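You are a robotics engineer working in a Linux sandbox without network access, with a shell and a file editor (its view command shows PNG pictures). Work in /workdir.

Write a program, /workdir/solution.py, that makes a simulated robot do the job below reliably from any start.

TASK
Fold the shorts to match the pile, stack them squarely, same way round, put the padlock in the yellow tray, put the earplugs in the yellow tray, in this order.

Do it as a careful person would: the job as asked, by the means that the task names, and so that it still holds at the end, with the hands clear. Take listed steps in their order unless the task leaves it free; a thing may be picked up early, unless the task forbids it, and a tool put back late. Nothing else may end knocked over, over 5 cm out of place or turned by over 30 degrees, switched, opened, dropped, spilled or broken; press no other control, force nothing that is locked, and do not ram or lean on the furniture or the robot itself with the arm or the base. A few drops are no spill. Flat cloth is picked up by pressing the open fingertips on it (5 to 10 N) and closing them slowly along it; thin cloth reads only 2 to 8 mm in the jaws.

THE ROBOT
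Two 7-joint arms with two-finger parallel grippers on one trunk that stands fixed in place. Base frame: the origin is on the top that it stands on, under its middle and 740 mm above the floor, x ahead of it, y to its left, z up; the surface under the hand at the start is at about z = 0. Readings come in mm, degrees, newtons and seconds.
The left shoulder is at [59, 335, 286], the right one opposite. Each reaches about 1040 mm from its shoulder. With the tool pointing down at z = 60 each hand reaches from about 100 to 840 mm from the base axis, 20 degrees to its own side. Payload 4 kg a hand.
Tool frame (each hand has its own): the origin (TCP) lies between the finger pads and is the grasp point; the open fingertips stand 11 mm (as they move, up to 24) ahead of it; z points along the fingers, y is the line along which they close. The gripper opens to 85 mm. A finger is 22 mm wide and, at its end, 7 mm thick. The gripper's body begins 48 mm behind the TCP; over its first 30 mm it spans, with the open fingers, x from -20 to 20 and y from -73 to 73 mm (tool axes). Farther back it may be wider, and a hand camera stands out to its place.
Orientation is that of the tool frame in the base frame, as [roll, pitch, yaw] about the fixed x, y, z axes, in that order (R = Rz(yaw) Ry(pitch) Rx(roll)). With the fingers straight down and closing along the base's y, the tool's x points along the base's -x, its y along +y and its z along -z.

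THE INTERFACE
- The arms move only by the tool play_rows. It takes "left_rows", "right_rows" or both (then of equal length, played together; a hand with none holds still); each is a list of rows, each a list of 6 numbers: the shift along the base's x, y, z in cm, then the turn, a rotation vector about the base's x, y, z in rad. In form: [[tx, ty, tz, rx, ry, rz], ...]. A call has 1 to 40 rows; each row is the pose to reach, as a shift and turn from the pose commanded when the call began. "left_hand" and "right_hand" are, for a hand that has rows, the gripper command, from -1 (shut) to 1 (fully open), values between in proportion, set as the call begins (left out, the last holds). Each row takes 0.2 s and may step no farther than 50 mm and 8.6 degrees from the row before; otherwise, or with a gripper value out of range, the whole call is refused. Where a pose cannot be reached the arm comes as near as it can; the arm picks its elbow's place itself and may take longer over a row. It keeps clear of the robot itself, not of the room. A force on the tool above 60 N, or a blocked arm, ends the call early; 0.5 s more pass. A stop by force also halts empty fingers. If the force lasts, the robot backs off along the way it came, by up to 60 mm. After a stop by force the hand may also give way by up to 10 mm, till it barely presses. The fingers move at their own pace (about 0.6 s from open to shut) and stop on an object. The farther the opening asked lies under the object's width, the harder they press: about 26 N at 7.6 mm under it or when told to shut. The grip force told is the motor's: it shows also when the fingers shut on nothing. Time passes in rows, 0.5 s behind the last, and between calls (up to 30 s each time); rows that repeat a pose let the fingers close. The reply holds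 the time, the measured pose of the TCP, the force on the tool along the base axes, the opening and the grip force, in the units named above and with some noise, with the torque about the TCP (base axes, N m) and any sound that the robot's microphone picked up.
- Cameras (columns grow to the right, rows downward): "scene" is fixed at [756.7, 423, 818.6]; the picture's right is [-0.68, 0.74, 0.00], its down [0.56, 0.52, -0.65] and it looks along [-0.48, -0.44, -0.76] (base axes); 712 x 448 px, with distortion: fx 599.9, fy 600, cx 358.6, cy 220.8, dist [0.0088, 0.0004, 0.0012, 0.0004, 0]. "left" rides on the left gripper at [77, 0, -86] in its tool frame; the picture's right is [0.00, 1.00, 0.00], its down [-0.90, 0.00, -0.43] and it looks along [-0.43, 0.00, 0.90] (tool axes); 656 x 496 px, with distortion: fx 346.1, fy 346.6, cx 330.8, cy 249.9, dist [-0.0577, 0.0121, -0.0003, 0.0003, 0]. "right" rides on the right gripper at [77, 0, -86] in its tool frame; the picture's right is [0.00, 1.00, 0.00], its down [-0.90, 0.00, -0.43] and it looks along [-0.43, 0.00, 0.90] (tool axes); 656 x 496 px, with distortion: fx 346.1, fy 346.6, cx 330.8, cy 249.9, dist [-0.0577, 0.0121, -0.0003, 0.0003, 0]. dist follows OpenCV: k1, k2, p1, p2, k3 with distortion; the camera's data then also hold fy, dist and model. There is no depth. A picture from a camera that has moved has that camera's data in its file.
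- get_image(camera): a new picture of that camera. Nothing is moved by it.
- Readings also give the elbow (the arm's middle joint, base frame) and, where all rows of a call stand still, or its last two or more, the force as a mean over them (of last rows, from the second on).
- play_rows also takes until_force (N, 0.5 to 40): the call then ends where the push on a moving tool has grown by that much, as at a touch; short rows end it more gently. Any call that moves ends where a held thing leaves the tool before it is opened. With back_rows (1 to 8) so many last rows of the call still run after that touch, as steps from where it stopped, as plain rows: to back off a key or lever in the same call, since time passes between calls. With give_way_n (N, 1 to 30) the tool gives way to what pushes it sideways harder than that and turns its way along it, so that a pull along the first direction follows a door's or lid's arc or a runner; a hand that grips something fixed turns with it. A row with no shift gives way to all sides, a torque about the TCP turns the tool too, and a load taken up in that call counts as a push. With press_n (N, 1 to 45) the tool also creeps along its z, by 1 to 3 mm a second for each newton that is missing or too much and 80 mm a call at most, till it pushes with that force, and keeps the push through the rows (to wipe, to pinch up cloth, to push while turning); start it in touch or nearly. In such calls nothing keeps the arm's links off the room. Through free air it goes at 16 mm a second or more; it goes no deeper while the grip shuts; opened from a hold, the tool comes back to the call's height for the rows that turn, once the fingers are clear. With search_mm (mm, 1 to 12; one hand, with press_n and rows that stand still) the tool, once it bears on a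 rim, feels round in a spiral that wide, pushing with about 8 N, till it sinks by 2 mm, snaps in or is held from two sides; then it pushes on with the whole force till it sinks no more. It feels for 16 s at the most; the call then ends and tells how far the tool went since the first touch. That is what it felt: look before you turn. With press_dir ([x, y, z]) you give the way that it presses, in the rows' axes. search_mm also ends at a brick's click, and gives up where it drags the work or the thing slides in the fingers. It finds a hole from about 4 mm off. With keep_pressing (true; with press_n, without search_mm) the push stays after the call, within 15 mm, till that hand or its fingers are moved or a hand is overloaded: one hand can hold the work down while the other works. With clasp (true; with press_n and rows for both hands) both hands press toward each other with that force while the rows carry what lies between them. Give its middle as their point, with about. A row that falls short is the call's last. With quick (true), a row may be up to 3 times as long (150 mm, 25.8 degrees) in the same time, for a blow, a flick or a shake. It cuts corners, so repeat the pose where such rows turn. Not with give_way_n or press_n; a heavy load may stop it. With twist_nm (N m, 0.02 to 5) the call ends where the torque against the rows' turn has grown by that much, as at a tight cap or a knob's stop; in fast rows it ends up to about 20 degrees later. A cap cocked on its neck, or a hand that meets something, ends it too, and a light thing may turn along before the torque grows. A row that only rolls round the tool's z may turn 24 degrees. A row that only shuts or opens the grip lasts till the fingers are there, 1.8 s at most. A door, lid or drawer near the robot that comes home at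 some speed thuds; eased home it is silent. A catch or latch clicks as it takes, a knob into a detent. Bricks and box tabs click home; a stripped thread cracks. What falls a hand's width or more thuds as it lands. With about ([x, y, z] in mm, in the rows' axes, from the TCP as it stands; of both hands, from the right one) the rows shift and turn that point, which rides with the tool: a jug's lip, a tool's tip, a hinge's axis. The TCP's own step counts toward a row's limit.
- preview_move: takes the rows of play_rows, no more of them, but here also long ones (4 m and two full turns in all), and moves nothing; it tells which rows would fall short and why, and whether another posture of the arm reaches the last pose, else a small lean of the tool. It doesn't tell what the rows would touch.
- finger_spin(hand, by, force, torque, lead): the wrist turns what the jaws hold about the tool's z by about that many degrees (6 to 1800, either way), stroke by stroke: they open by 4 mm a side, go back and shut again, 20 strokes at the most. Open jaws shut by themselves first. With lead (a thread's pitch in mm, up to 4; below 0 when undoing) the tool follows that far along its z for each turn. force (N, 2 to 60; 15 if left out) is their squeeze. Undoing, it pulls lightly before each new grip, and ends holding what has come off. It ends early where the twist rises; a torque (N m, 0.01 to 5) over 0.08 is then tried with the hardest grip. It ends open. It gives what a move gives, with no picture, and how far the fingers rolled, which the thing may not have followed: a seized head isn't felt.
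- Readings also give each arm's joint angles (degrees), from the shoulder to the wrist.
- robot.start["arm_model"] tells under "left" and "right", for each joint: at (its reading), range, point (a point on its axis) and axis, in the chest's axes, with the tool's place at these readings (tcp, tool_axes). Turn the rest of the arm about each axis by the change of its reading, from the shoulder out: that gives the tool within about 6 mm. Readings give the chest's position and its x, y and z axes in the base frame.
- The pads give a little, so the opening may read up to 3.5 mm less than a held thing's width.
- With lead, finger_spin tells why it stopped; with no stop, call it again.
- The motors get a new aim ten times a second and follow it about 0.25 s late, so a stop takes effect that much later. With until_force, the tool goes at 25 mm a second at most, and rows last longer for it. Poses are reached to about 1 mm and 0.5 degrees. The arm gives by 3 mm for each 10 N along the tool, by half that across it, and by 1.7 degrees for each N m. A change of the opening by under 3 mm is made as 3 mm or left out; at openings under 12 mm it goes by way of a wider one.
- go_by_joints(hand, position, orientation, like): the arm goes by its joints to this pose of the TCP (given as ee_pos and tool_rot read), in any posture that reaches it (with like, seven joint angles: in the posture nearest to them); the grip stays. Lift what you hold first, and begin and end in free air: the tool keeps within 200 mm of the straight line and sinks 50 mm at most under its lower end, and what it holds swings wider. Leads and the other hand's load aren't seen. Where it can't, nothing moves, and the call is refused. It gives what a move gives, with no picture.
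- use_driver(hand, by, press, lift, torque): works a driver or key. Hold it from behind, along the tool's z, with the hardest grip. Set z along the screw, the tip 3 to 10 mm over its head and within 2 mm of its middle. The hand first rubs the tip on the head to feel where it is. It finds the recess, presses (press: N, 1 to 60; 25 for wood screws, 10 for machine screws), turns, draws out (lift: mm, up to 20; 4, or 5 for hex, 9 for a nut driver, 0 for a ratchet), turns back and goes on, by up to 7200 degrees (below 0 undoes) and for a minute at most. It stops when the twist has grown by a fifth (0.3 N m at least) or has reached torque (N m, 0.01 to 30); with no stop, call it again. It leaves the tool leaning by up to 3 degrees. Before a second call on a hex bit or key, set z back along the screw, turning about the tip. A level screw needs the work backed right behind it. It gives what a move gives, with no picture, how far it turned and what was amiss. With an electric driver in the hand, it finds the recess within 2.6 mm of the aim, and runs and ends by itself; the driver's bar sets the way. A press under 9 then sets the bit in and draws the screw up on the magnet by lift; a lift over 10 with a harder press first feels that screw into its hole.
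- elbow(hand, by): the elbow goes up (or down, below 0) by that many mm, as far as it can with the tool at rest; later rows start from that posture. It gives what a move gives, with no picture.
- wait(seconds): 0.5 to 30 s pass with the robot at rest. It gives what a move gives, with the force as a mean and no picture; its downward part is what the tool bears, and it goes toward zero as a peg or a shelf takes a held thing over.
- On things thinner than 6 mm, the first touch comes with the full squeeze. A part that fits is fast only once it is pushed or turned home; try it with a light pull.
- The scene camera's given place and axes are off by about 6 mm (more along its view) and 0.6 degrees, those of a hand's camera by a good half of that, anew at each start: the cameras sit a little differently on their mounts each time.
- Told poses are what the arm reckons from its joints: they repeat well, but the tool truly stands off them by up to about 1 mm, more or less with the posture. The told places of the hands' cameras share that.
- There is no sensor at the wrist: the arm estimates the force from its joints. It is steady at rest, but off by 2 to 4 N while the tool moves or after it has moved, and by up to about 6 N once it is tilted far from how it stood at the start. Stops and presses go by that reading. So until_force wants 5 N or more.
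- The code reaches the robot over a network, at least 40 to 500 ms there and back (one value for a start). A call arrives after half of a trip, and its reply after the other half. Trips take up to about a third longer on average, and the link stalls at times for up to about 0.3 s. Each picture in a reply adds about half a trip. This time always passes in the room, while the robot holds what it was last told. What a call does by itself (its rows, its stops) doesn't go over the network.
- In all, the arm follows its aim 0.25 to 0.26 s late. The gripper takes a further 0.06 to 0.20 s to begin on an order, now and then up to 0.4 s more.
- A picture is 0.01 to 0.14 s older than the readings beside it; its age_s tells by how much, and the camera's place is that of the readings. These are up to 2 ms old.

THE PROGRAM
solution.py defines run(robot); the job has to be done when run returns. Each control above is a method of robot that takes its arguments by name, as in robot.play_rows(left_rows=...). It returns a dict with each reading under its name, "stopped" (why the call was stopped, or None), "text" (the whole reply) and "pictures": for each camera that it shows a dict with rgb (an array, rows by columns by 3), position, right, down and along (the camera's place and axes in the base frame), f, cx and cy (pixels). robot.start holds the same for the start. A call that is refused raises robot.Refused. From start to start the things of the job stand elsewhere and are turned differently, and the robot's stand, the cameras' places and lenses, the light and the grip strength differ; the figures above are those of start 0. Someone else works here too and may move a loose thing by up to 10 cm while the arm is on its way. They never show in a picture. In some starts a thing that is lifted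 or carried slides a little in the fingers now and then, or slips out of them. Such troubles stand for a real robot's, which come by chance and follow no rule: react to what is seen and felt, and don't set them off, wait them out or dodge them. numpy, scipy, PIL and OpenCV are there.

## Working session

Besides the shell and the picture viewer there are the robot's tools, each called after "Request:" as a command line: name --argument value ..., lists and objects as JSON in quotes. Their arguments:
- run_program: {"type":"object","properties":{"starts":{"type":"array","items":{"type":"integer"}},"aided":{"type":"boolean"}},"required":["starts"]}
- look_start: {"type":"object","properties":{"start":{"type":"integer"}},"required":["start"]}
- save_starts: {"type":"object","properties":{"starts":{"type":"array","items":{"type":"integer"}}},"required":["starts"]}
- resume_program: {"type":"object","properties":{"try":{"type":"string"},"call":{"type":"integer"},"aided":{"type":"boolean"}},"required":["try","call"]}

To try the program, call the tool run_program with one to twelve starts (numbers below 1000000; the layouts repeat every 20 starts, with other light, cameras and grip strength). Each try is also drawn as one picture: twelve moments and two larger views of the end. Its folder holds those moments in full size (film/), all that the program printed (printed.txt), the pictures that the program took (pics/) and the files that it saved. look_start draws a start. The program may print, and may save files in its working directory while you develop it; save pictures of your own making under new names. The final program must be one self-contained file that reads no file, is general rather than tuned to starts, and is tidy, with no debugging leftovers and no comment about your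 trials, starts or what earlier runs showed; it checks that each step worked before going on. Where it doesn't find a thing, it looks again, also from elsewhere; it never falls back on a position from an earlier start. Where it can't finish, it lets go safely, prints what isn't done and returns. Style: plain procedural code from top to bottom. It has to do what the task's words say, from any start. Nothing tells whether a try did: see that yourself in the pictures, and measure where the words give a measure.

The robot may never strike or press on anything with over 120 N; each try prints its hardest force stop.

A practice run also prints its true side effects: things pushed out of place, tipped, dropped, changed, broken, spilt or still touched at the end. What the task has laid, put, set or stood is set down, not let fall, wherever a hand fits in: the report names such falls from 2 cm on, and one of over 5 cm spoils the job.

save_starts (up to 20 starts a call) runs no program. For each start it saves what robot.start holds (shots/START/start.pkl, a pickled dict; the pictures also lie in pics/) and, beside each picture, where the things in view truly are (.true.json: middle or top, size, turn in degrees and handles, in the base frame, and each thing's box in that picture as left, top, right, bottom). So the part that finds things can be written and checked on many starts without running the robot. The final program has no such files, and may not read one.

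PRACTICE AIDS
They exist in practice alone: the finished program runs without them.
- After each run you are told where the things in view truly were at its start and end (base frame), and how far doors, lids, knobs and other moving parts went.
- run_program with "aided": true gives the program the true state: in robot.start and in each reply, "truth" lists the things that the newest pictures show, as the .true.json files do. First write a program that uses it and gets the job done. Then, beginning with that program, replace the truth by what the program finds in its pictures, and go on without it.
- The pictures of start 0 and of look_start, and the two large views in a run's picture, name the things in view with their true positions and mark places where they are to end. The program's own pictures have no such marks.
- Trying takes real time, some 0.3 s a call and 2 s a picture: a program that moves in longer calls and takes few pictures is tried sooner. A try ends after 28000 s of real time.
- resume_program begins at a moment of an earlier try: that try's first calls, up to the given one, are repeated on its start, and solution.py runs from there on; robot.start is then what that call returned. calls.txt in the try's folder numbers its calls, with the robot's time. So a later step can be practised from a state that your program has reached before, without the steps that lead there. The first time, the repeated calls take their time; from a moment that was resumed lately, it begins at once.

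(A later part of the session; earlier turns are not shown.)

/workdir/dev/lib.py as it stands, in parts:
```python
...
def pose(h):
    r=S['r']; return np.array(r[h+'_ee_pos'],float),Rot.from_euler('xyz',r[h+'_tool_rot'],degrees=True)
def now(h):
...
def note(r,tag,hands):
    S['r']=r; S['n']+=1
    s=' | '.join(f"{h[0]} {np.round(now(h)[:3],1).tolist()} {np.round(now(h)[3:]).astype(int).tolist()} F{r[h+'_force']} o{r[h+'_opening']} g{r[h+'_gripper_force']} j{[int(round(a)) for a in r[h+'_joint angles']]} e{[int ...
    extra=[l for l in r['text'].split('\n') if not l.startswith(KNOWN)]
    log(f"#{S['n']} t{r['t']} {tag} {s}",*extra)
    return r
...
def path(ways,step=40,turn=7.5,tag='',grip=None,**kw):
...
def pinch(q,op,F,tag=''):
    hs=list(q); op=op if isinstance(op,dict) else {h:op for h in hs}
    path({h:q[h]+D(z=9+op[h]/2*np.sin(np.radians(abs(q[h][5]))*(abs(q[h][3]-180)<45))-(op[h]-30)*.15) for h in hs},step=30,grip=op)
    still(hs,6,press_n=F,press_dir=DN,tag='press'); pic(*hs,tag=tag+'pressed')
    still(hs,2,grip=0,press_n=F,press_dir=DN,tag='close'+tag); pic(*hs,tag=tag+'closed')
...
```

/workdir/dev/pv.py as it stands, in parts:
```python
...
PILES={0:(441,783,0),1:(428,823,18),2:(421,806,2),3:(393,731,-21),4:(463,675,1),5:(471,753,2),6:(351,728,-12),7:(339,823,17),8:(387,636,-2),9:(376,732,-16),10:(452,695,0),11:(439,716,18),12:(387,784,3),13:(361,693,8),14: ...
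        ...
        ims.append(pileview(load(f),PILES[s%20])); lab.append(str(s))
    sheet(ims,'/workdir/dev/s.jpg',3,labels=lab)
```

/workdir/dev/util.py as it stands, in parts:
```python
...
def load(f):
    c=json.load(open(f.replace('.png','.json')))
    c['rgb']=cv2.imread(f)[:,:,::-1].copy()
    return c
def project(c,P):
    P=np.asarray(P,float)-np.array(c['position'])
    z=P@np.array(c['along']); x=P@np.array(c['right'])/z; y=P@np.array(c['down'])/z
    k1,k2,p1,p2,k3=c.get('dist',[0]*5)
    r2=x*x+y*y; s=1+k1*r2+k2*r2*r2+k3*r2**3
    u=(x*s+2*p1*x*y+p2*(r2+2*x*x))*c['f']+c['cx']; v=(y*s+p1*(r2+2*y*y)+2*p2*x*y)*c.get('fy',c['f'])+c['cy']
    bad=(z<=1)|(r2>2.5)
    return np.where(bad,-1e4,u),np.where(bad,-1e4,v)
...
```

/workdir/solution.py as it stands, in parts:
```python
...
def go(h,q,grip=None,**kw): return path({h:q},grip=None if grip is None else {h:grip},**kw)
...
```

```bash
cd /workdir; cat > dev/main.py <<'E'
"""Fold the shorts and stack them on the pile, then put the padlock and the earplugs in the yellow tray.

The shorts are folded right half over left with a hand on each corner. Both hands then pinch
them across the middle, lift them so that they hang double, and lay them down legs first.
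The left hand draws them the rest of the way onto the pile.

Lengths are in mm and angles in degrees, in the base frame.
A pose is [x, y, z of the shut fingertips, yaw, lean of the fingers toward +x, lean toward +y].
A frame is (origin, heading). A garment's frame has a from the waist toward the legs, b to the left.
"""
import cv2
import numpy as np
from scipy.spatial.transform import Rotation

HANDS = ("left", "right")
SHOULDER = {"left": np.array([60, 335, 286]), "right": np.array([60, -335, 286])}
FINGERS_DOWN = Rotation.from_euler("xyz", [180, 0, 180], degrees=True)
TIP = 23                    # shut fingertips ahead of the TCP
WRIST = 310                 # wrist behind the TCP
WRIST_SPAN = (300, 705)     # distances from shoulder to wrist at which an arm moves well
OPEN = 85
PRESS = {"press_n": 8, "press_dir": [0, 0, -1]}

PILE_TOP = 32
TRAY = {"hue": (33, 75), "size": (150, 115), "height": 25}
TRAY_FLOOR = 4
THINGS = {"padlock": {"hue": (-25, 8), "size": (38, 30), "height": 17},
          "earplugs": {"hue": (9, 31), "size": (55, 36), "height": 20}}
SHACKLE = 35


# ---------------------------------------------------------------- geometry

def unit(heading):
    return np.array([np.cos(np.radians(heading)), np.sin(np.radians(heading))])


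def heading_of(vector):
    return np.degrees(np.arctan2(vector[1], vector[0]))


def wrap(angle, period=360):
    return (angle + period / 2) % period - period / 2


def to_base(frame, a, b):
    origin, heading = frame
    return origin + a * unit(heading) + b * unit(heading + 90)


def to_frame(frame, points):
    origin, heading = frame
    return (points - origin) @ unit(heading), (points - origin) @ unit(heading + 90)


def pose(xy, z, yaw, lean=(0, 0)):
    return np.array([*xy, z, yaw, *lean], float)


def shifted(q, xy=(0, 0), z=0):
    return q + pose(xy, z, 0)


def lean_rotation(lean):
    return Rotation.from_rotvec(np.radians([lean[1], -lean[0], 0]))


def tool_of(q):
    """TCP position and rotation of a pose."""
    rotation = lean_rotation(q[4:]) * Rotation.from_euler("z", q[3], degrees=True) * FINGERS_DOWN
    return q[:3] - rotation.apply([0, 0, TIP]), rotation


def wrist_of(hand, q):
    """The wrist as seen from the shoulder."""
    position, rotation = tool_of(q)
    return position - rotation.apply([0, 0, WRIST]) - SHOULDER[hand]


def span(hand, q):
    return np.linalg.norm(wrist_of(hand, q))


def reachable(hand, q, toward=None, most=70):
    """The pose with as much more lean, along the given heading, as the arm needs to get there."""
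    if toward is None:
        toward = heading_of(q[:2] - SHOULDER[hand][:2])
    more = pose((0, 0), 0, 0, unit(toward)) * (1 if span(hand, q) > WRIST_SPAN[0] else -1)
    for _ in range(most):
        if WRIST_SPAN[0] <= span(hand, q) <= WRIST_SPAN[1]:
            break
        q = q + more
    return q


# ---------------------------------------------------------------- motion

def measured_tool(bot, hand):
    reply = bot["reply"]
    return np.array(reply[hand + "_ee_pos"], float), Rotation.from_euler("xyz", reply[hand + "_tool_rot"], degrees=True)


def where(bot, hand):
    position, rotation = measured_tool(bot, hand)
    along = rotation.apply([0, 0, 1])
    lean = unit(heading_of(along)) * np.degrees(np.arccos(np.clip(-along[2], -1, 1)))
    yaw = (lean_rotation(lean).inv() * rotation * FINGERS_DOWN.inv()).as_euler("zyx", degrees=True)[0]
    return np.array([*(position + TIP * along), yaw, *lean])


def opening(bot, hand):
    return bot["reply"][hand + "_opening"]


def play(bot, rows, grip, **options):
    """One call of play_rows; grip is an opening in mm. Returns why it stopped, or None."""
    for hand in rows:
        options[hand + "_rows"] = np.array(rows[hand], float).tolist()
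        if grip is not None:
            options[hand + "_hand"] = float(np.clip(2 * grip / OPEN - 1, -1, 1))
    bot["reply"] = bot["robot"].play_rows(**options)
    note(bot, list(rows))  #DBG
    return bot["reply"]["stopped"]


def stay(bot, hands, rows, grip=None, **options):
    return play(bot, {hand: np.zeros((rows, 6)) for hand in hands}, grip, **options)


def last_joint(bot, hand, q, turn):
    """About what the last joint, counted like the yaw, will read at q if the hand turns by so much."""
    swing = heading_of(wrist_of(hand, q)) - heading_of(wrist_of(hand, where(bot, hand)))
    return bot["reply"][hand + "_joint angles"][6] * (-1 if hand == "left" else 1) + turn - swing


def move(bot, ways, step=45, grip=None, **options):
    """Lead each hand in ways through its poses, all in step. Returns why it stopped, or None."""
    ways = {hand: np.atleast_2d(way) for hand, way in ways.items()}
    for hand, way in ways.items():
        start = where(bot, hand)
        turn = wrap(way[0, 3] - start[3])
        if abs(turn) > 20:
            turn = min(turn, turn - 360, turn + 360, key=lambda by: abs(last_joint(bot, hand, way[0], by)))
        start[3] = way[0, 3] - turn
        ways[hand] = np.vstack([start, way])
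    legs = np.abs([np.diff(way, axis=0) for way in ways.values()])
    length = np.linalg.norm(legs[..., :3], axis=2) + TIP * np.radians(np.linalg.norm(legs[..., 4:], axis=2))
    counts = np.ceil(np.maximum(length / step, np.linalg.norm(legs[..., 3:], axis=2) / 6.8).max(axis=0) + 1e-6)
    marks = [(leg, k / count) for leg, count in enumerate(counts) for k in range(1, int(count) + 1)]
    for first in range(0, len(marks), 40):
        rows = {}
        for hand, way in ways.items():
            here, facing = measured_tool(bot, hand)
            tools = [tool_of(way[leg] + part * (way[leg + 1] - way[leg])) for leg, part in marks[first:first + 40]]
            rows[hand] = [[*(position - here) / 10, *(rotation * facing.inv()).as_rotvec()] for position, rotation in tools]
        stopped = play(bot, rows, grip, **options)
        if stopped:
            return stopped
    return None


def travel(bot, ways, step=45, grip=None):
    """A move that has to run to its end."""
    stopped = move(bot, ways, step, grip)
    if stopped:
        raise RuntimeError("a move was stopped: " + str(stopped))


# ---------------------------------------------------------------- pictures

def snap(bot, camera):
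    bot["reply"] = bot["robot"].get_image(camera=camera)
    note_picture(bot, camera)  #DBG
    return bot["reply"]["pictures"][camera]


def grid_around(centre, half, step):
    ticks = np.arange(-half, half + step / 2, step)
    return np.dstack(np.meshgrid(centre[0] + ticks, centre[1] + ticks, indexing="ij"))


def top_view(picture, grid, height):
    """A hand camera's colours at the grid's points on a level plane, and which of them it sees clear of the fingers."""
    rays = np.dstack([grid, np.full(grid.shape[:2], height)]) - picture["position"]
    depth = np.maximum(rays @ picture["along"], 1e-3)
    x = np.clip(rays @ picture["right"] / depth, -1.3, 1.3)
    y = np.clip(rays @ picture["down"] / depth, -1.3, 1.3)
    k1, k2, p1, p2, k3 = picture.get("dist", np.zeros(5))
    r2 = x * x + y * y
    scale = 1 + r2 * (k1 + r2 * (k2 + r2 * k3))
    column = (x * scale + 2 * p1 * x * y + p2 * (r2 + 2 * x * x)) * picture["f"] + picture["cx"]
    row = (y * scale + 2 * p2 * x * y + p1 * (r2 + 2 * y * y)) * picture.get("fy", picture["f"]) + picture["cy"]
    rgb = cv2.GaussianBlur(np.asarray(picture["rgb"], np.float32), (0, 0), 0.8)
    seen = (column > 1) & (column < rgb.shape[1] - 2) & (row > 1) & (y < 0.09)
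    return cv2.remap(rgb, column.astype(np.float32), row.astype(np.float32), cv2.INTER_LINEAR), seen


def disc(radius):
    return cv2.getStructuringElement(cv2.MORPH_ELLIPSE, (2 * radius + 1, 2 * radius + 1))


def blobs(mask, least):
    count, labels, stats, _ = cv2.connectedComponentsWithStats(mask.astype(np.uint8), connectivity=4)
    return [labels == i for i in range(1, count) if stats[i, cv2.CC_STAT_AREA] >= least]


def all_seen(blob, seen):
    return bool(seen[cv2.dilate(blob.astype(np.uint8), disc(3)) > 0].all())


def is_cloth(colours):
    red, blue = colours[..., 0], colours[..., 2]
    return (blue - red) > 0.1 * (blue + red + 30)


def garments(pictures, centre, height):
    """The garments in these pictures: the points of each, and whether it is seen whole."""
    grid = grid_around(centre, 560, 2)
    views = [top_view(picture, grid, height) for picture in pictures]
    cloth = np.any([is_cloth(colours) & seen for colours, seen in views], axis=0) & (grid[..., 0] > 0)
    seen = np.any([seen for _, seen in views], axis=0)
    cloth = cv2.morphologyEx(cloth.astype(np.uint8), cv2.MORPH_CLOSE, disc(1))
    found = []
    for core in blobs(cv2.erode(cloth, disc(6)), 500):
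        blob = (cv2.dilate(core.astype(np.uint8), disc(9)) & cloth) > 0
        found.append((grid[blob], all_seen(blob, seen)))
    return found


def view_pose(hand, xy, height, yaw, lean):
    """The pose from which the hand's camera looks down from that height over xy."""
    q = pose(xy, height, yaw, lean * unit(yaw + 180))
    position, rotation = tool_of(q)
    return reachable(hand, shifted(q, *np.split(q[:3] - position - rotation.apply([77, 0, -86]), [2])[:1],
                                   (q[:3] - position - rotation.apply([77, 0, -86]))[2]))


def look(bot, hand, xy, height, yaw, leans):
    """Pictures from over xy, one for each lean of the hand toward its camera's side."""
    pictures = []
    for lean in leans:
        travel(bot, {hand: view_pose(hand, xy, height, yaw, lean)}, grip=OPEN)
        pictures.append(snap(bot, hand))
    return pictures
E
python3 - <<'E'
import numpy as np
# camera geometry check
from scipy.spatial.transform import Rotation as R
exec(open('/workdir/dev/main.py').read())
for yaw in (180,270):
  for lean in (-12,0,15):
    q=pose((0,0),0,yaw,lean*unit(yaw+180)); p,r=tool_of(q); print(yaw,lean,np.round(p+r.apply([77,0,-86])),np.round(r.apply([-.43,0,.9]),2))
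E
```

```text
180 -12 [98. -0. 91.] [-0.61  0.   -0.79]
180 0 [ 77.  -0. 109.] [-0.43 -0.   -0.9 ]
180 15 [ 46.   0. 125.] [-0.18 -0.   -0.98]
270 -12 [ 0. 98. 91.] [-0.   -0.61 -0.79]
270 0 [  0.  77. 109.] [ 0.   -0.43 -0.9 ]
270 15 [ -0.  46. 125.] [ 0.   -0.18 -0.98]
```

```bash
cd /workdir; python3 - <<'E'
import json,glob,sys,os
sys.path.insert(0,'/workdir/dev')
from util import *
def white(rgb):
    px=rgb[:rgb.shape[0]//2:4,::4].reshape(-1,3)
    px=px[px.min(1)>0.65*px.max(1)]
    return np.median(px[px.sum(1)>=np.percentile(px.sum(1),60)],0)
fig=np.full((700,1500,3),255,'u1')
cols=dict(table=(120,120,120),pad=(0,0,255),ear=(0,140,255),tray=(0,170,0))
for s in list(range(20))+list(range(100,140)):
    T={t['name']:t for t in json.load(open(f'shots/{s}/pics/000_scene.true.json'))['things']}
    c=load(f'shots/{s}/pics/000_right.png'); rgb=cv2.GaussianBlur(c['rgb'].astype('f4'),(0,0),.8)
    w=white(rgb)
    def samp(x,y,z,yaw,a,b,da=0,db=0):
        t=np.radians(yaw); A,B=np.meshgrid(np.linspace(-a,a,9)+da,np.linspace(-b,b,9)+db)
        u,v=project(c,np.c_[(x+A*np.cos(t)-B*np.sin(t)).ravel(),(y+A*np.sin(t)+B*np.cos(t)).ravel(),np.full(81,z)])
        ok=(u>0)&(v>0)&(u<rgb.shape[1]-1)&(v<280)
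        return rgb[v[ok].astype(int),u[ok].astype(int)]
    yc=T['blue work shorts']['centre'][1]
    for k,p in dict(table=samp(360,yc-620,0,0,100,25),pad=samp(*T['padlock']['centre'][:2],17,T['padlock']['yaw'],14,10,0,-17),ear=samp(*T['earplugs']['centre'][:2],20,T['earplugs']['yaw'],14,24),tray=samp(*T['yellow tray']['centre'][:2],20,T['yellow tray']['yaw'],54,71)).items():
        if len(p):
            h=cv2.cvtColor((p/w).astype('f4')[None],cv2.COLOR_RGB2HSV)[0]
            for hh,ss,_ in h: cv2.circle(fig,(int((((hh+60)%360-60)+40)*10),int(690-ss*680)),1,cols[k],-1)
for x in range(-40,110,10): cv2.line(fig,((x+40)*10,0),((x+40)*10,700),(200,200,200)); cv2.putText(fig,str(x),((x+40)*10,12),0,.45,(0,0,0))
for y in range(10): cv2.line(fig,(0,690-y*68),(1500,690-y*68),(200,200,200)); cv2.putText(fig,str(y/10),(0,690-y*68),0,.45,(0,0,0))
cv2.imwrite('dev/s.jpg',fig)
E
```

```text
(no output)
```

View /workdir/dev/s.jpg

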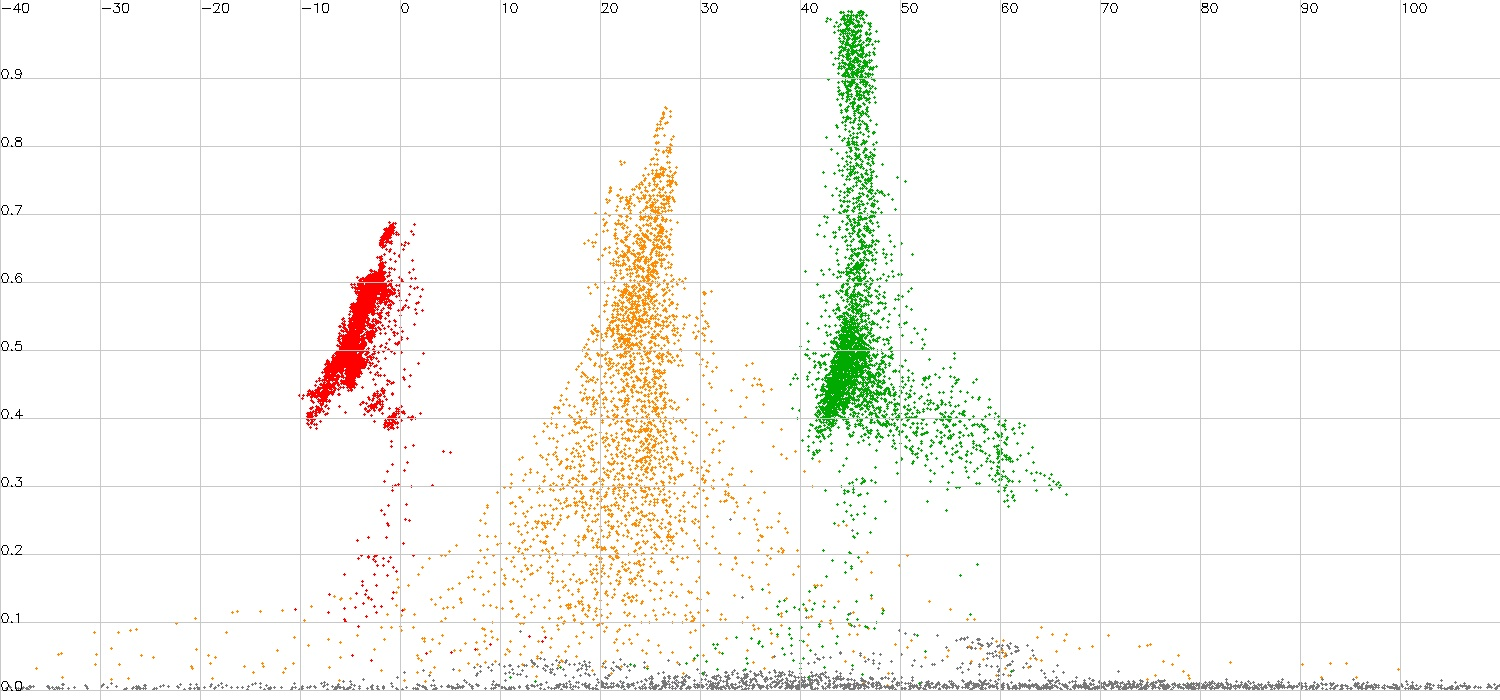

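```bash
cd /workdir; python3 - <<'E'
s=open('dev/main.py').read()
s=s[:s.index('def view_pose')]
s=s.replace('"hue": (33, 75)','"hue": (38, 75)').replace('"hue": (-25, 8)','"hue": (-25, 6)').replace('"hue": (9, 31)','"hue": (8, 36)')
s=s.replace('WRIST = 310 ','CAMERA = [77, 0, -86]       # hand camera in the tool frame\nWRIST = 310 ')
s+='''def view_pose(hand, xy, height, yaw, lean):
    """The pose that brings the hand's camera to that height over xy."""
    q = pose(xy, height, yaw, lean * unit(yaw + 180))
    position, rotation = tool_of(q)
    offset = q[:3] - position - rotation.apply(CAMERA)
    return reachable(hand, shifted(q, offset[:2], offset[2]))


def survey(bot, hand, spot, yaw, height):
    """Two pictures that together show a wide stretch of the table round the spot."""
    over = spot + 0.2 * height * unit(yaw + 180)
    over[0] = np.clip(over[0], 400, 600)
    pictures = []
    for lean in (14, -10):
        travel(bot, {hand: view_pose(hand, over, height, yaw, lean)}, grip=OPEN)
        pictures.append(snap(bot, hand))
    return pictures


def find_garment(bot, name, guess, height, yaw, y_range):
    """The points of the largest garment within y_range, looked for till it is seen whole."""
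    spot = np.array(guess, float)
    for elsewhere in ([0, 150], [0, -150], [80, 0], [0, 0]):
        found = garments(survey(bot, "left", spot, yaw, 450), spot, height)
        found = [(points, whole) for points, whole in found if y_range[0] < points[:, 1].mean() < y_range[1]]
        if not found:
            spot = np.add(guess, elsewhere)
            continue
        points, whole = max(found, key=lambda garment: len(garment[0]))
        if whole:
            return points
        spot = (points.min(axis=0) + points.max(axis=0)) / 2
    raise RuntimeError(f"could not get a clear view of the {name}")


def lowest(along, across, stations):
    """The least value of across at each station of along."""
    return np.array([across[np.abs(along - station) < 3].min(initial=1e4) for station in stations])


def measure_flat(points):
    """Frame, length, and half widths at waist and hem of the shorts as they lie open."""
    waist, hem = [np.array([points[np.argmax(points @ [end, side])] for side in (-1, 1)]) for end in (-1, 1)]
    axis = hem.mean(axis=0) - waist.mean(axis=0)
    half = {"waist": np.linalg.norm(waist[1] - waist[0]) / 2, "hem": np.linalg.norm(hem[1] - hem[0]) / 2}
    if half["waist"] > half["hem"] or abs(heading_of(axis)) > 25:
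        raise RuntimeError("the shorts do not lie open with their waist toward the robot")
    return (waist.mean(axis=0), heading_of(axis)), np.linalg.norm(axis), half


def measure_folded(points):
    """Frame of a garment folded lengthwise, with its origin where that fold meets the waist, and its length."""
    heading = wrap(cv2.minAreaRect(points.astype(np.float32))[2], 90)
    along, across = np.arange(20, 230, 10), np.arange(20, 160, 10)
    for _ in range(3):
        a, b = to_frame((0, heading), points)
        rise = lowest(a - a.min(), b, along)
        heading += np.degrees(np.arctan(np.median(rise[10:] - rise[:-10]) / 100))
    a, b = to_frame((0, heading), points)
    side = np.median(lowest(a - a.min(), b, along))
    waist = np.median(lowest(b - side, a, across))
    end = -np.median(lowest(b - side, -a, across + 50))
    return (to_base((0, heading), waist, side), heading), end - waist


def edge_near_corner(picture, frame, a, b, end):
    """From close by: the place on the right edge, 20 mm from the corner near a, b. end is 1 at the hem, -1 at the waist."""
    grid = grid_around(to_base(frame, a, b), 70, 1)
    found = blobs(is_cloth(top_view(picture, grid, 5)[0]), 1000)
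    if not found:
        return None
    along, across = to_frame(frame, grid[max(found, key=np.sum)])
    station = along[np.argmax(end * along - across)] - 20 * end
    edge = np.array([station, lowest(along, across, [station])[0]])
    return edge if np.linalg.norm(edge - [a, b]) < 30 else None


def table_colour(picture):
    pixels = np.asarray(picture["rgb"], np.float32)[:250:4, ::4].reshape(-1, 3)
    pale = pixels[pixels.min(axis=1) >= 0.65 * pixels.max(axis=1)]
    return np.median(pale[pale.sum(axis=1) >= np.percentile(pale.sum(axis=1), 60)], axis=0)


def colour_mask(picture, grid, kind):
    """Where the picture shows the kind's colour, what it sees at all, and its brightness against the table's."""
    colours, seen = top_view(picture, grid, kind["height"])
    hue, saturation, value = cv2.split(cv2.cvtColor(colours / table_colour(picture), cv2.COLOR_RGB2HSV))
    vivid = (saturation > 0.25) & (value > 0.15) & seen
    mask = vivid & (kind["hue"][0] < wrap(hue)) & (wrap(hue) < kind["hue"][1])
    if kind is THINGS["earplugs"]:
        # red blurs into orange where it borders on yellow
        red = vivid & (saturation > 0.4) & (np.abs(wrap(hue)) < THINGS["padlock"]["hue"][1])
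        mask &= cv2.dilate(cv2.erode(red.astype(np.uint8), disc(2)), disc(7)) == 0
    return mask, seen, value


def spot_thing(picture, centre, half, kind):
    """The patch of the kind's colour that is nearest to its size, as a dict, or None."""
    grid = grid_around(centre, half, 1)
    mask, seen, value = colour_mask(picture, grid, kind)
    found = []
    for blob in blobs(cv2.morphologyEx(mask.astype(np.uint8), cv2.MORPH_CLOSE, disc(2)), 120):
        middle, size, heading = cv2.minAreaRect(grid[blob].astype(np.float32))
        if size[0] < size[1]:
            size, heading = size[::-1], heading + 90
        found.append({"frame": (np.array(middle), heading), "size": np.array(size), "whole": all_seen(blob, seen),
                      "misfit": np.abs(np.subtract(size, kind["size"])).max()})
    thing = min(found, key=lambda thing: thing["misfit"], default=None)
    if thing and kind is THINGS["padlock"]:
        # its frame points along the shackle, the darkest stretch beside the body
        middle, heading = thing["frame"]
        shade = {}
        for turn in (0, 90, 180, 270):
            a, b = to_frame((middle, heading + turn), grid)
            shade[turn] = np.percentile(np.where(seen, value, 1)[(a > 25) & (a < 48) & (np.abs(b) < 15)], 25)
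        turn = min(shade, key=shade.get)
        thing.update(frame=(middle, heading + turn), size=thing["size"][::-1 if turn % 180 else 1])
    return thing


def close_look(bot, kind, spot, height, yaw):
    """Look straight down on the thing near the spot, following it till it is seen whole. None if it is not there."""
    for aside in (0, 0, 40, -40):
        over = spot + 0.1 * height * unit(yaw + 180) + aside * unit(yaw + 90)
        travel(bot, {"right": view_pose("right", over, height, yaw, 0)}, grip=OPEN)
        thing = spot_thing(snap(bot, "right"), spot, 0.8 * height, kind)
        if thing is None:
            return None
        near = np.linalg.norm(thing["frame"][0] - spot) < 0.15 * height
        if near and thing["whole"] and thing["misfit"] < 0.05 * kind["size"][0] + 5:
            break
        spot = thing["frame"][0]
    return thing if thing["whole"] and thing["misfit"] < 30 else None


def find_thing(bot, name, kind, guess=None):
    """Find a coloured thing with the right hand's camera: at the guess if there is one, else all over its side."""
    height = 300 if kind is TRAY else 230
    thing = None if guess is None else close_look(bot, kind, guess, height, 180)
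    for spot in np.array([[460, -200], [460, 100], [460, -500], [300, -100]], float):
        if thing:
            break
        pictures = survey(bot, "right", spot, 180, 400)
        found = [spot_thing(picture, spot, 400, kind) for picture in pictures]
        for rough in sorted(filter(None, found), key=lambda thing: thing["misfit"]):
            thing = thing or close_look(bot, kind, rough["frame"][0], height, 180)
    if not thing:
        raise RuntimeError(f"could not find the {name}")
    return thing


# ---------------------------------------------------------------- the shorts

def pinch(bot, spots, width):
    """Press the open fingertips on the spots and shut them along the cloth. Tells whether both hands hold some."""
    travel(bot, {hand: shifted(q, z=16 - 0.15 * width) for hand, q in spots.items()}, step=30, grip=width)
    stay(bot, HANDS, 6, **PRESS)
    peek(bot, "pressed")  #DBG
    stay(bot, HANDS, 2, grip=0, **PRESS)
    peek(bot, "closed")  #DBG
    if min(opening(bot, hand) for hand in HANDS) > 1:
        return True
    stay(bot, HANDS, 1, grip=width)
    travel(bot, {hand: shifted(q, z=100) for hand, q in spots.items()})
    return False


def pinch_right_edge(bot, frame, length, half):
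    """The left hand takes the right edge at the hem, the right hand at the waist; one finger stands beside the cloth."""
    width, beside = 56, 7
    heading = frame[1]
    edges = {"left": (length - 20, -half["hem"]), "right": (20, -half["waist"])}

    def spot(hand, z):
        a, b = edges[hand]
        q = pose(to_base(frame, a, b - beside + width / 2), z, heading + 180, 6 * unit(heading + 90))
        return reachable(hand, q, heading)

    travel(bot, {hand: spot(hand, 100) for hand in HANDS}, grip=width)
    for hand, end in (("left", 1), ("right", -1)):
        edges[hand] = edge_near_corner(snap(bot, hand), frame, *edges[hand], end)
        if edges[hand] is None:
            return False
        log("EDGE", hand, to_base(frame, *edges[hand]).round(1))  #DBG
    return pinch(bot, {hand: spot(hand, 0) for hand in HANDS}, width)


def swing_over(bot, frame, length, half):
    """Carry the pinched edge over in an arc, lay it just inside the left edge, and let go."""
    heading = frame[1]
    left = unit(heading + 90)
    starts = {hand: where(bot, hand) for hand in HANDS}
    ends = {"left": pose(to_base(frame, length - 20 + V["ha"], half["hem"] - V["hb"]), 14, heading + 180, -25 * left),
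            "right": pose(to_base(frame, 20 + V["wa"], half["waist"] - V["wb"]), 14, heading + 180, -20 * unit(heading))}
    ends["right"] = reachable("right", ends["right"], heading + 90)
    radius = {hand: (ends[hand] - starts[hand])[:2] @ left / 2 for hand in HANDS}
    ways = {hand: [] for hand in HANDS}
    for hand in HANDS:
        starts[hand][3] = heading + 180
        for across in radius["left"] * np.r_[np.linspace(-0.97, 0.9, 26), 0.95, 0.98, 1]:
            across = np.clip(across, -radius[hand], radius[hand])
            part = (across / radius[hand] + 1) / 2
            q = starts[hand] + part * (ends[hand] - starts[hand])
            q[2] = 10 + 4 * part + 0.5 * (radius[hand] - abs(across)) + 0.45 * np.sqrt(radius[hand] ** 2 - across ** 2)
            slack = (15 if hand == "right" else -5) * np.sin(np.pi * part)
            ways[hand].append(shifted(q, slack * unit(heading)))
    travel(bot, ways, step=30)
    peek(bot, "laid")  #DBG
    stay(bot, HANDS, 1, grip=V["op"])
    travel(bot, {hand: [shifted(ends[hand], V["wy"] * left, V["wz"]), shifted(ends[hand], (V["wy"] + 5) * left + [10, 0], 60)]
                 for hand in HANDS}, step=12)


def fold_lengthwise(bot):
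    """Fold the right half over the left. Returns the points of the folded shorts."""
    guess = np.array([400, where(bot, "left")[1]])
    found = garments([bot["reply"]["pictures"][hand] for hand in HANDS], guess, 5)
    if found:
        guess[1] = max(found, key=lambda garment: len(garment[0]))[0][:, 1].mean()
    clear = view_pose("right", [480, guess[1] - 520], 400, 180, 0)
    travel(bot, {"left": view_pose("left", guess + [90, 0], 450, 180, 14), "right": clear})
    for _ in range(3):
        flat = find_garment(bot, "shorts", guess, 5, 180, (-400, 500))
        frame, length, half = measure_flat(flat)
        log("FLAT", frame[0].round(1), round(frame[1], 1), round(length), {k: round(v) for k, v in half.items()}, len(flat) * 4)  #DBG
        if pinch_right_edge(bot, frame, length, half):
            break
        travel(bot, {"right": [shifted(where(bot, "right"), z=100), clear]})
        guess = flat.mean(axis=0)
    else:
        raise RuntimeError("could not pinch the edge of the shorts")
    swing_over(bot, frame, length, half)
    travel(bot, {"left": pose(to_base(frame, 320, 200), 260, 225), "right": pose(to_base(frame, 200, -150), 150, 225, (0, 10))},
           grip=OPEN)
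    return frame, flat


def both_hands(frame, z, gap):
    """Poses that hold the cross fold: the right hand at the frame's origin, the left one gap to the left of it."""
    origin, heading = frame
    return {"right": reachable("right", pose(origin, z, heading + 270), 80),
            "left": reachable("left", pose(to_base(frame, 0, gap), z, heading + 270))}


def carry(bot, stations, gap, step):
    """Lead both hands through stations of (place of the right hand, heading, height)."""
    poses = [both_hands((origin, heading), z, gap) for origin, heading, z in stations]
    travel(bot, {hand: [q[hand] for q in poses] for hand in HANDS}, step=step)


def fold_onto_pile(bot, frame, flat):
    """Lift the shorts by the cross fold and lay them on the pile, legs underneath."""
    pile_points = find_garment(bot, "pile", to_base(frame, 270, 510), PILE_TOP - 7, 270, (frame[0][1] + 330, 1300))
    pile, pile_length = measure_folded(pile_points)
    log("PILE", pile[0].round(1), round(pile[1], 1), round(pile_length, 1), len(pile_points) * 4)  #DBG
    fold = pile_length + V["fa"]
    inset = V["rb"]
    for _ in range(3):
        points = find_garment(bot, "shorts", to_base(frame, 240, 150), 8, 270, (-400, frame[0][1] + 300))
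        shorts, _ = measure_folded(points)
        a, b = to_frame(shorts, points)
        gap = -lowest(a, -b, [fold - 35])[0] - V["lb"] - inset
        log("HALF", shorts[0].round(1), round(shorts[1], 1), round(_, 1), round(len(points) / len(flat), 3), round(gap + inset), b.max().round())  #DBG
        if not 0.45 < len(points) / len(flat) < 0.62:
            raise RuntimeError("the lengthwise fold did not come out")
        start = to_base(shorts, fold, inset)
        travel(bot, both_hands((start, shorts[1]), 100, gap), grip=V["o2"])
        if pinch(bot, both_hands((start, shorts[1]), 0, gap), V["o2"]):
            break
        travel(bot, {"right": pose(to_base(frame, 200, -150), 150, 225, (0, 10))})
    else:
        raise RuntimeError("could not pinch the shorts at the cross fold")

    # the right arm lays its end down as near to the pile as it reaches
    heading = pile[1] + V["dth"]
    ahead, diagonal = unit(heading), unit(heading + V["dd"])
    goal = to_base(pile, pile_length - V["ga"], inset + V["gb"])
    for short in range(0, 500, 5):
        landing = goal - short * diagonal
        if span("right", reachable("right", pose(landing, 25, heading + 270), 75, 45)) <= WRIST_SPAN[1]:
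            break
    back = unit(shorts[1] + 180)
    hang, low = fold + 25, PILE_TOP + 14
    run_up = min(290, (landing[0] - 190) / ahead[0])
    log("DRAG", short, round(run_up))  #DBG
    carry(bot, [(start, shorts[1], 60), (start + 40 * back, shorts[1], 170), (start + 80 * back, shorts[1], hang)], gap, 25)
    peek(bot, "hang", "scene")  #DBG
    carry(bot, [(landing - run_up * ahead, heading, hang)], gap, 25)
    stay(bot, HANDS, 3)
    peek(bot, "over")  #DBG
    way_down = [(landing - (run_up + part * (30 - run_up)) * ahead, heading, hang + part * (low + 4 - hang))
                for part in np.linspace(0.1, 1, 10)]
    carry(bot, way_down + [(landing, heading, low)], gap, 20)
    peek(bot, "lay")  #DBG
    stay(bot, ["right"], 1, grip=30)
    here = where(bot, "right")
    travel(bot, {"right": [shifted(here, 30 * ahead, 3), shifted(here, 35 * ahead + [0, -20], 60)]}, step=15)
    travel(bot, {"right": pose((450, frame[0][1] - 100), 250, here[3] - wrap(here[3] - 225), (0, 10))}, grip=OPEN)

    # the left hand draws them the rest of the way
    end = reachable("left", pose(to_base((goal, heading), 0, gap), low, heading + 270))
    travel(bot, {"left": end}, step=12)
    peek(bot, "drag")  #DBG
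    stay(bot, ["left"], 1, grip=30)
    travel(bot, {"left": [reachable("left", shifted(end, 35 * ahead, z)) for z in (3, 70)]}, step=15)
    stack = find_garment(bot, "stack", pile_points.mean(axis=0), PILE_TOP + 5, 270, (frame[0][1] + 330, 1300))
    a, b = to_frame(pile, stack)
    log("STACK", *np.round([a.min(), a.max() - pile_length, b.min(), b.max()]))  #DBG
    judge(bot, pile, pile_length)  #DBG


# ---------------------------------------------------------------- the small things

def yaw_near(heading, period=180):
    """Of the yaws that are alike for a grip, the one that leaves the camera on the side away from the robot."""
    return 190 + wrap(heading - 190, period)


def lies_in(thing, tray):
    a, b = to_frame(tray["frame"], thing["frame"][0])
    return abs(a) < TRAY["size"][0] / 2 - 14 and abs(b) < TRAY["size"][1] / 2 - 14


def pick_up(bot, kind, thing):
    """Grip the thing across its frame and lift it just over the tray's rim. Tells whether it is held."""
    middle, heading = thing["frame"]
    width = thing["size"][1]
    grasp = pose(middle, 3, yaw_near(heading))
    travel(bot, {"right": [shifted(grasp, z=100), shifted(grasp, z=45)]}, grip=min(width + 18, OPEN))
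    again = spot_thing(snap(bot, "right"), middle, 100, kind)
    if again is None or np.linalg.norm(again["frame"][0] - middle) > 20:
        return False
    if not move(bot, {"right": grasp}, step=10, until_force=8):
        stay(bot, ["right"], 1, grip=0)
        if abs(opening(bot, "right") - width) < 9 and not move(bot, {"right": shifted(grasp, z=36)}, step=15):
            return opening(bot, "right") > 10
    let_go(bot, min(width + 18, OPEN))
    return False


def let_go(bot, width):
    stay(bot, ["right"], 1, grip=width)
    here = where(bot, "right")
    travel(bot, {"right": shifted(here, z=110 - here[2])}, step=25)


def tray_is_at(picture, tray):
    """Whether the yellow in this picture still covers the tray's known place."""
    grid = grid_around(tray["frame"][0], 200, 2)
    yellow, seen, _ = colour_mask(picture, grid, TRAY)
    a, b = to_frame(tray["frame"], grid)
    outside = np.maximum(np.abs(a) - TRAY["size"][0] / 2, np.abs(b) - TRAY["size"][1] / 2)
    log("TRAYAT", yellow[seen & (outside < -6)].mean().round(2), (yellow & (outside > 8)).sum() / max(yellow.sum(), 1))  #DBG
    return yellow[seen & (outside < -6)].mean() > 0.5 and (yellow & (outside > 8)).sum() < 0.03 * yellow.sum()


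def put_in_tray(bot, name, side):
    """Set the thing down in one half of the tray: side is 1 for the half away from the robot or to its left, else -1."""
    kind = THINGS[name]
    tray = find_thing(bot, "tray", TRAY, bot.get("tray"))
    guess = None
    for _ in range(6):
        thing = find_thing(bot, name, kind, guess)
        guess = thing["frame"][0]
        log("THING", name, guess.round(1), round(thing["frame"][1]), thing["size"].round(), "TRAY", tray["frame"][0].round(1), round(tray["frame"][1]), tray["size"].round())  #DBG
        if lies_in(thing, tray):
            return
        if not pick_up(bot, kind, thing):
            continue
        middle, long_way = tray["frame"][0], 45 + wrap(tray["frame"][1] - 45, 180)
        held = where(bot, "right")
        held[3] = yaw_near(thing["frame"][1])
        yaw = yaw_near(long_way + 90)
        place = middle + 28 * side * unit(long_way)
        if name == "padlock":
            place = place - SHACKLE / 2 * unit(thing["frame"][1] + yaw - held[3])
        bot["tray"] = middle
        stopped = move(bot, {"right": pose(place, held[2], yaw)}, step=25)
        if not stopped and tray_is_at(snap(bot, "right"), tray):
            move(bot, {"right": pose(place, TRAY_FLOOR + 3, yaw)}, step=8, until_force=8)
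        guess = where(bot, "right")[:2]
        let_go(bot, thing["size"][1] + 12)
    raise RuntimeError(f"could not get the {name} into the tray")


def run(robot):
    bot = {"robot": robot, "reply": robot.start}
    begin(bot)  #DBG
    frame, flat = fold_lengthwise(bot)
    fold_onto_pile(bot, frame, flat)
    if V.get("clothonly"): return  #DBG
    put_in_tray(bot, "padlock", 1)
    put_in_tray(bot, "earplugs", -1)
'''
open('dev/main.py','w').write(s)
E
cat > dev/dbg.py <<'E'

# ======== development only
import time
V=dict(ha=8,hb=32,wa=2,wb=20,op=24,wy=15,wz=14,fa=10,rb=38,lb=55,o2=70,dth=0,dd=45,ga=35,gb=0)
S={}
PADS=np.array( [[598, -195], [513, -129], [536, -213], [544, -240], [522, -288], [594, -205], [532, -194], [563, -235], [612, -283], [591, -268], [580, -224], [555, -269], [554, -108], [520, -165], [514, -76], [510, -99], [524, -200], [524, -198], [546, -60], [513, -200]] )
def log(*a):
    with open('log.txt','a') as f: print(*a,file=f)
KNOWN=('t:','left_','right_','chest','left joints','right joints')
def note(bot,hands):
    import sys
    r=bot['reply']; S['n']+=1
    f=sys._getframe(2); names=[]
    while f and f.f_code.co_name!='run': names.append(f.f_code.co_name); f=f.f_back
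    tag=[n for n in names if n not in('travel','move','stay')][:1]
    s=' | '.join(f"{h[0]} {np.round(where(bot,h)[:3],1).tolist()} {np.round(where(bot,h)[3:]).astype(int).tolist()} F{r[h+'_force']} o{r[h+'_opening']} g{r[h+'_gripper_force']} j{[int(round(a)) for a in r[h+'_joint angles']]} e{[int(a) for a in r[h+'_elbow']]}" for h in hands).replace(', ',',')
    log(f"#{S['n']} t{r['t']}",*tag,s,*[l for l in r['text'].split('\n') if not l.startswith(KNOWN)])
def truth(bot,name): return [t for t in bot['reply'].get('truth',[]) if name in t['name']]
def short(v): return str(np.round(v).astype(int).tolist()).replace(' ','')
def note_picture(bot,cam):
    S['n']+=1; log(f"#{S['n']} pic {cam} {S.pop('tag','')}")
    for t in truth(bot,'work shorts'):
        line=' '.join(short(t[k]) for k in('centre','own_corners','top_z','neck'))
        if line!=S.get('line'): log('   TRUTH',line)
        S['line']=line
    for t in truth(bot,'folded'):
        if t['centre'][2]>16 and S.get('pile')!=(t['centre'],t['yaw']): S['pile']=(t['centre'],t['yaw']); log('   TPILE',t['centre'],t['yaw'])
    for n in ('padlock','earplugs','yellow tray'):
        for t in truth(bot,n):
            if 'centre' in t and S.get(n)!=(t['centre'],t['yaw'],t['tilt']): S[n]=(t['centre'],t['yaw'],t['tilt']); log('   TOBJ',n,*S[n])
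def peek(bot,tag,*cams):
    if tag in V.get('peek',''):
        for c in cams+('left',)+(('right',) if tag in V.get('peekr','') else ()): S['tag']=tag; snap(bot,c)
def judge(bot,pile,length):
    if not V.get('peek'): return
    mid=to_base(pile,length/2,158)
    travel(bot,{'left':view_pose('left',mid,520,pile[1]+270,20)}); S['tag']='judge'; snap(bot,'left')
    for t in truth(bot,'work shorts'):
        if 'pile' in S:
            f=(np.array(S['pile'][0][:2]),wrap(S['pile'][1],90))
            log('JUDGE',*[short([*to_frame(f,np.array(p[:2])),p[2]]) for p in t['own_corners']+[t['neck'],t['centre']]],'top',t['top_z'],'corners',*[short(to_frame(f,np.array(p[:2]))) for p in t['corners']])
def begin(bot):
    S['n']=0; open('log.txt','w').close()
    t=truth(bot,'padlock'); lay=int(np.argmin(np.linalg.norm(PADS-t[0]['centre'][:2],axis=1))) if t else -1
    V.update(variant(lay)); log('VAR',lay,variant(lay)); note_picture(bot,'start'); S['n']=0
E
cat > dev/var.py <<'E'
def variant(lay):
    v=dict(peek='pressed closed laid hang over lay drag',peekr='laid')
    v.update([dict(wy=15,wz=14),dict(wy=0,wz=20,op=30),dict(wy=25,wz=12)][lay%3])
    return v
E
cat > dev/mk.sh <<'E'
#!/bin/bash
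cat /workdir/dev/main.py /workdir/dev/dbg.py /workdir/dev/var.py > /workdir/solution.py; python3 -m py_compile /workdir/solution.py; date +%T
E
dev/mk.sh
cat > dev/t1.py <<'E'
import sys,glob,json,pickle
sys.path.insert(0,'/workdir/dev'); sys.path.insert(0,'/workdir')
import solution as s, numpy as np
from util import load
from pv import PILES
s.log=print
def L(f):
    c=load(f)
    for k in('position','right','down','along'): c[k]=np.array(c[k])
    return c
for d in sorted(glob.glob('/workdir/runs/00[56]*')):
    n=int(d.split('start')[1]); c=L(d+'/pics/002_left.png'); cx,cy,th=PILES[n]
    # looser seen test for these old pictures
    grid=s.grid_around((cx,cy),260,2); col,seen=s.top_view(c,grid,25)
    m=s.is_cloth(col); b=[b for b in s.blobs(m,3000) if b[130,130]][0]
    (o,h),ln=s.measure_folded(grid[b])
    print(n,np.round(s.to_frame((np.array([cx,cy]),th),o),1),round(h-th,1),round(ln,1))
for n in list(range(20)):
    st=pickle.load(open(f'/workdir/shots/{n}/start.pkl','rb'))
    T={t['name']:t for t in json.load(open(f'/workdir/shots/{n}/pics/000_scene.true.json'))['things']}
    out=[]
    for k,kind in (('padlock',s.THINGS['padlock']),('earplugs',s.THINGS['earplugs']),('yellow tray',s.TRAY)):
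        t=s.spot_thing(st['pictures']['right'],np.array([460,-200.]),400,kind)
        if t:
            c=t['frame'][0]+(17.5*s.unit(t['frame'][1]) if k=='padlock' else 0)
            out.append((np.round(c-T[k]['centre'][:2]).tolist(),round(s.wrap(t['frame'][1]-T[k]['yaw']-90,360 if k=='padlock' else 180)),t['size'].round().tolist(),int(t['whole'])))
    g=s.garments([st['pictures'][h] for h in s.HANDS],np.array([400,200.]),5)
    print(n,*out,round(max(g,key=lambda g:len(g[0]))[0][:,1].mean()-T['blue work shorts']['centre'][1]))
E
python3 dev/t1.py
```

```text
19:19:50
1 [-136.4 -150.9] 0.4 276.7
10 [-138.3 -157.6] 1.1 277.1
2 [-130.  -154.8] 0.3 269.4
3 [-132.4 -159.3] 0.0 272.2
4 [-132.7 -158.9] 1.3 272.0
5 [-134.5 -159.3] 1.4 273.7
6 [-129.3 -153.1] 0.5 267.3
7 [-129.4 -155.6] 0.7 268.0
9 [-134.2 -154.1] 0.5 270.2
11 [-128.8 -160.4] 0.8 273.8
12 [-136.7 -151. ] 0.6 267.2
13 [-134.2 -159.9] 1.1 271.7
14 [-136.1 -152.4] 0.1 269.5
15 [-134.2 -154.9] 0.8 272.7
16 [-132.  -155.9] 0.5 270.8
17 [-135.6 -157.4] 1.0 271.1
18 [-139.9 -154.5] 0.7 274.3
19 [-127.6 -160.7] 1.7 267.5
0 ([-49.0, 4.0], -154, [27.0, 45.0], 0) ([-22.0, -0.0], -88, [40.0, 33.0], 0) ([-5.0, -4.0], 0, [156.0, 121.0], 1) -38
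1 ([-1.0, -4.0], -1, [37.0, 40.0], 1) ([-4.0, -3.0], -1, [58.0, 40.0], 1) ([22.0, -4.0], -90, [121.0, 102.0], 0) -2
2 ([-5.0, 2.0], 1, [35.0, 39.0], 1) ([-8.0, -0.0], 1, [57.0, 42.0], 1) ([23.0, -2.0], -89, [119.0, 95.0], 0) -4
3 ([-1.0, 3.0], 0, [38.0, 40.0], 1) ([2.0, 1.0], -1, [60.0, 40.0], 1) ([27.0, 4.0], -90, [117.0, 106.0], 0) -37
4 ([-3.0, -3.0], 1, [35.0, 40.0], 1) ([-19.0, -4.0], 36, [61.0, 34.0], 1) ([3.0, -6.0], 0, [146.0, 119.0], 0) -44
5 ([-1.0, 3.0], 0, [56.0, 41.0], 1) ([4.0, 2.0], 0, [149.0, 115.0], 1) -6
6 ([-10.0, 0.0], 1, [34.0, 45.0], 1) ([-16.0, 0.0], 0, [58.0, 32.0], 0) ([30.0, -0.0], -90, [121.0, 75.0], 0) -2
7 ([-18.0, -2.0], 45, [34.0, 15.0], 0) ([-38.0, -6.0], 80, [35.0, 11.0], 0) ([-3.0, -2.0], 0, [148.0, 114.0], 0) -16
8 ([-6.0, -3.0], 2, [34.0, 48.0], 1) ([-5.0, -4.0], 0, [57.0, 47.0], 1) ([41.0, -2.0], -90, [123.0, 60.0], 0) -43
9 ([-14.0, 7.0], 6, [33.0, 19.0], 0) ([2.0, 3.0], -1, [57.0, 44.0], 1) ([5.0, 5.0], 0, [150.0, 118.0], 0) -14
10 ([-16.0, -1.0], -19, [37.0, 24.0], 0) ([-6.0, -1.0], 0, [57.0, 41.0], 1) ([15.0, 0.0], -90, [118.0, 112.0], 0) -8
11 ([2.0, -3.0], 0, [37.0, 40.0], 1) ([1.0, -4.0], -1, [57.0, 43.0], 1) ([18.0, -2.0], 0, [121.0, 117.0], 0) -20
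12 ([-8.0, -2.0], -1, [31.0, 37.0], 1) ([-4.0, 0.0], 1, [59.0, 40.0], 1) ([-4.0, -4.0], 0, [150.0, 116.0], 1) -17
13 ([1.0, -4.0], -1, [33.0, 40.0], 1) ([-17.0, 0.0], -39, [62.0, 36.0], 0) ([4.0, -2.0], 0, [149.0, 115.0], 1) -4
14 ([-7.0, 4.0], 0, [35.0, 41.0], 1) ([-9.0, 6.0], 1, [62.0, 40.0], 0) ([-3.0, 4.0], 0, [150.0, 117.0], 0) -4
15 ([-3.0, -3.0], 0, [37.0, 39.0], 1) ([-2.0, -1.0], 0, [61.0, 37.0], 1) ([0.0, -2.0], 0, [151.0, 117.0], 1) -51
16 ([-1.0, 1.0], -1, [36.0, 38.0], 1) ([-15.0, -3.0], -1, [45.0, 36.0], 0) ([4.0, -2.0], 0, [146.0, 113.0], 1) -16
17 ([-7.0, -0.0], 1, [35.0, 41.0], 1) ([-34.0, 4.0], -62, [43.0, 21.0], 0) ([14.0, -0.0], -90, [117.0, 117.0], 0) -15
18 ([-5.0, -4.0], 0, [38.0, 40.0], 1) ([-2.0, 1.0], 0, [59.0, 38.0], 1) ([40.0, -1.0], -90, [116.0, 67.0], 0) 2
19 ([-2.0, -1.0], -1, [34.0, 41.0], 1) ([-5.0, -4.0], 1, [59.0, 39.0], 1) ([-1.0, -2.0], 0, [150.0, 117.0], 1) -13
```

```bash
cd /workdir; python3 - <<'E'
s=open('dev/main.py').read()
s=s.replace('''        middle, size, heading = cv2.minAreaRect(grid[blob].astype(np.float32))
''','''        hull = cv2.convexHull(grid[blob].astype(np.float32))
        middle, size, heading = cv2.minAreaRect(hull)
        fill = cv2.contourArea(hull) / max(size[0] * size[1], 1)
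''').replace('''"misfit": np.abs(np.subtract(size, kind["size"])).max()})''','''"misfit": np.abs(np.subtract(size, kind["size"])).max() + 40 * max(0.92 - fill, 0)})''')
s=s.replace('''bot["reply"] = bot["robot"].get_image(camera=camera)''','''bot["reply"] = {**bot["reply"], **bot["robot"].get_image(camera=camera)}''')
open('dev/main.py','w').write(s)
E
dev/mk.sh
```

```text
19:20:17
```

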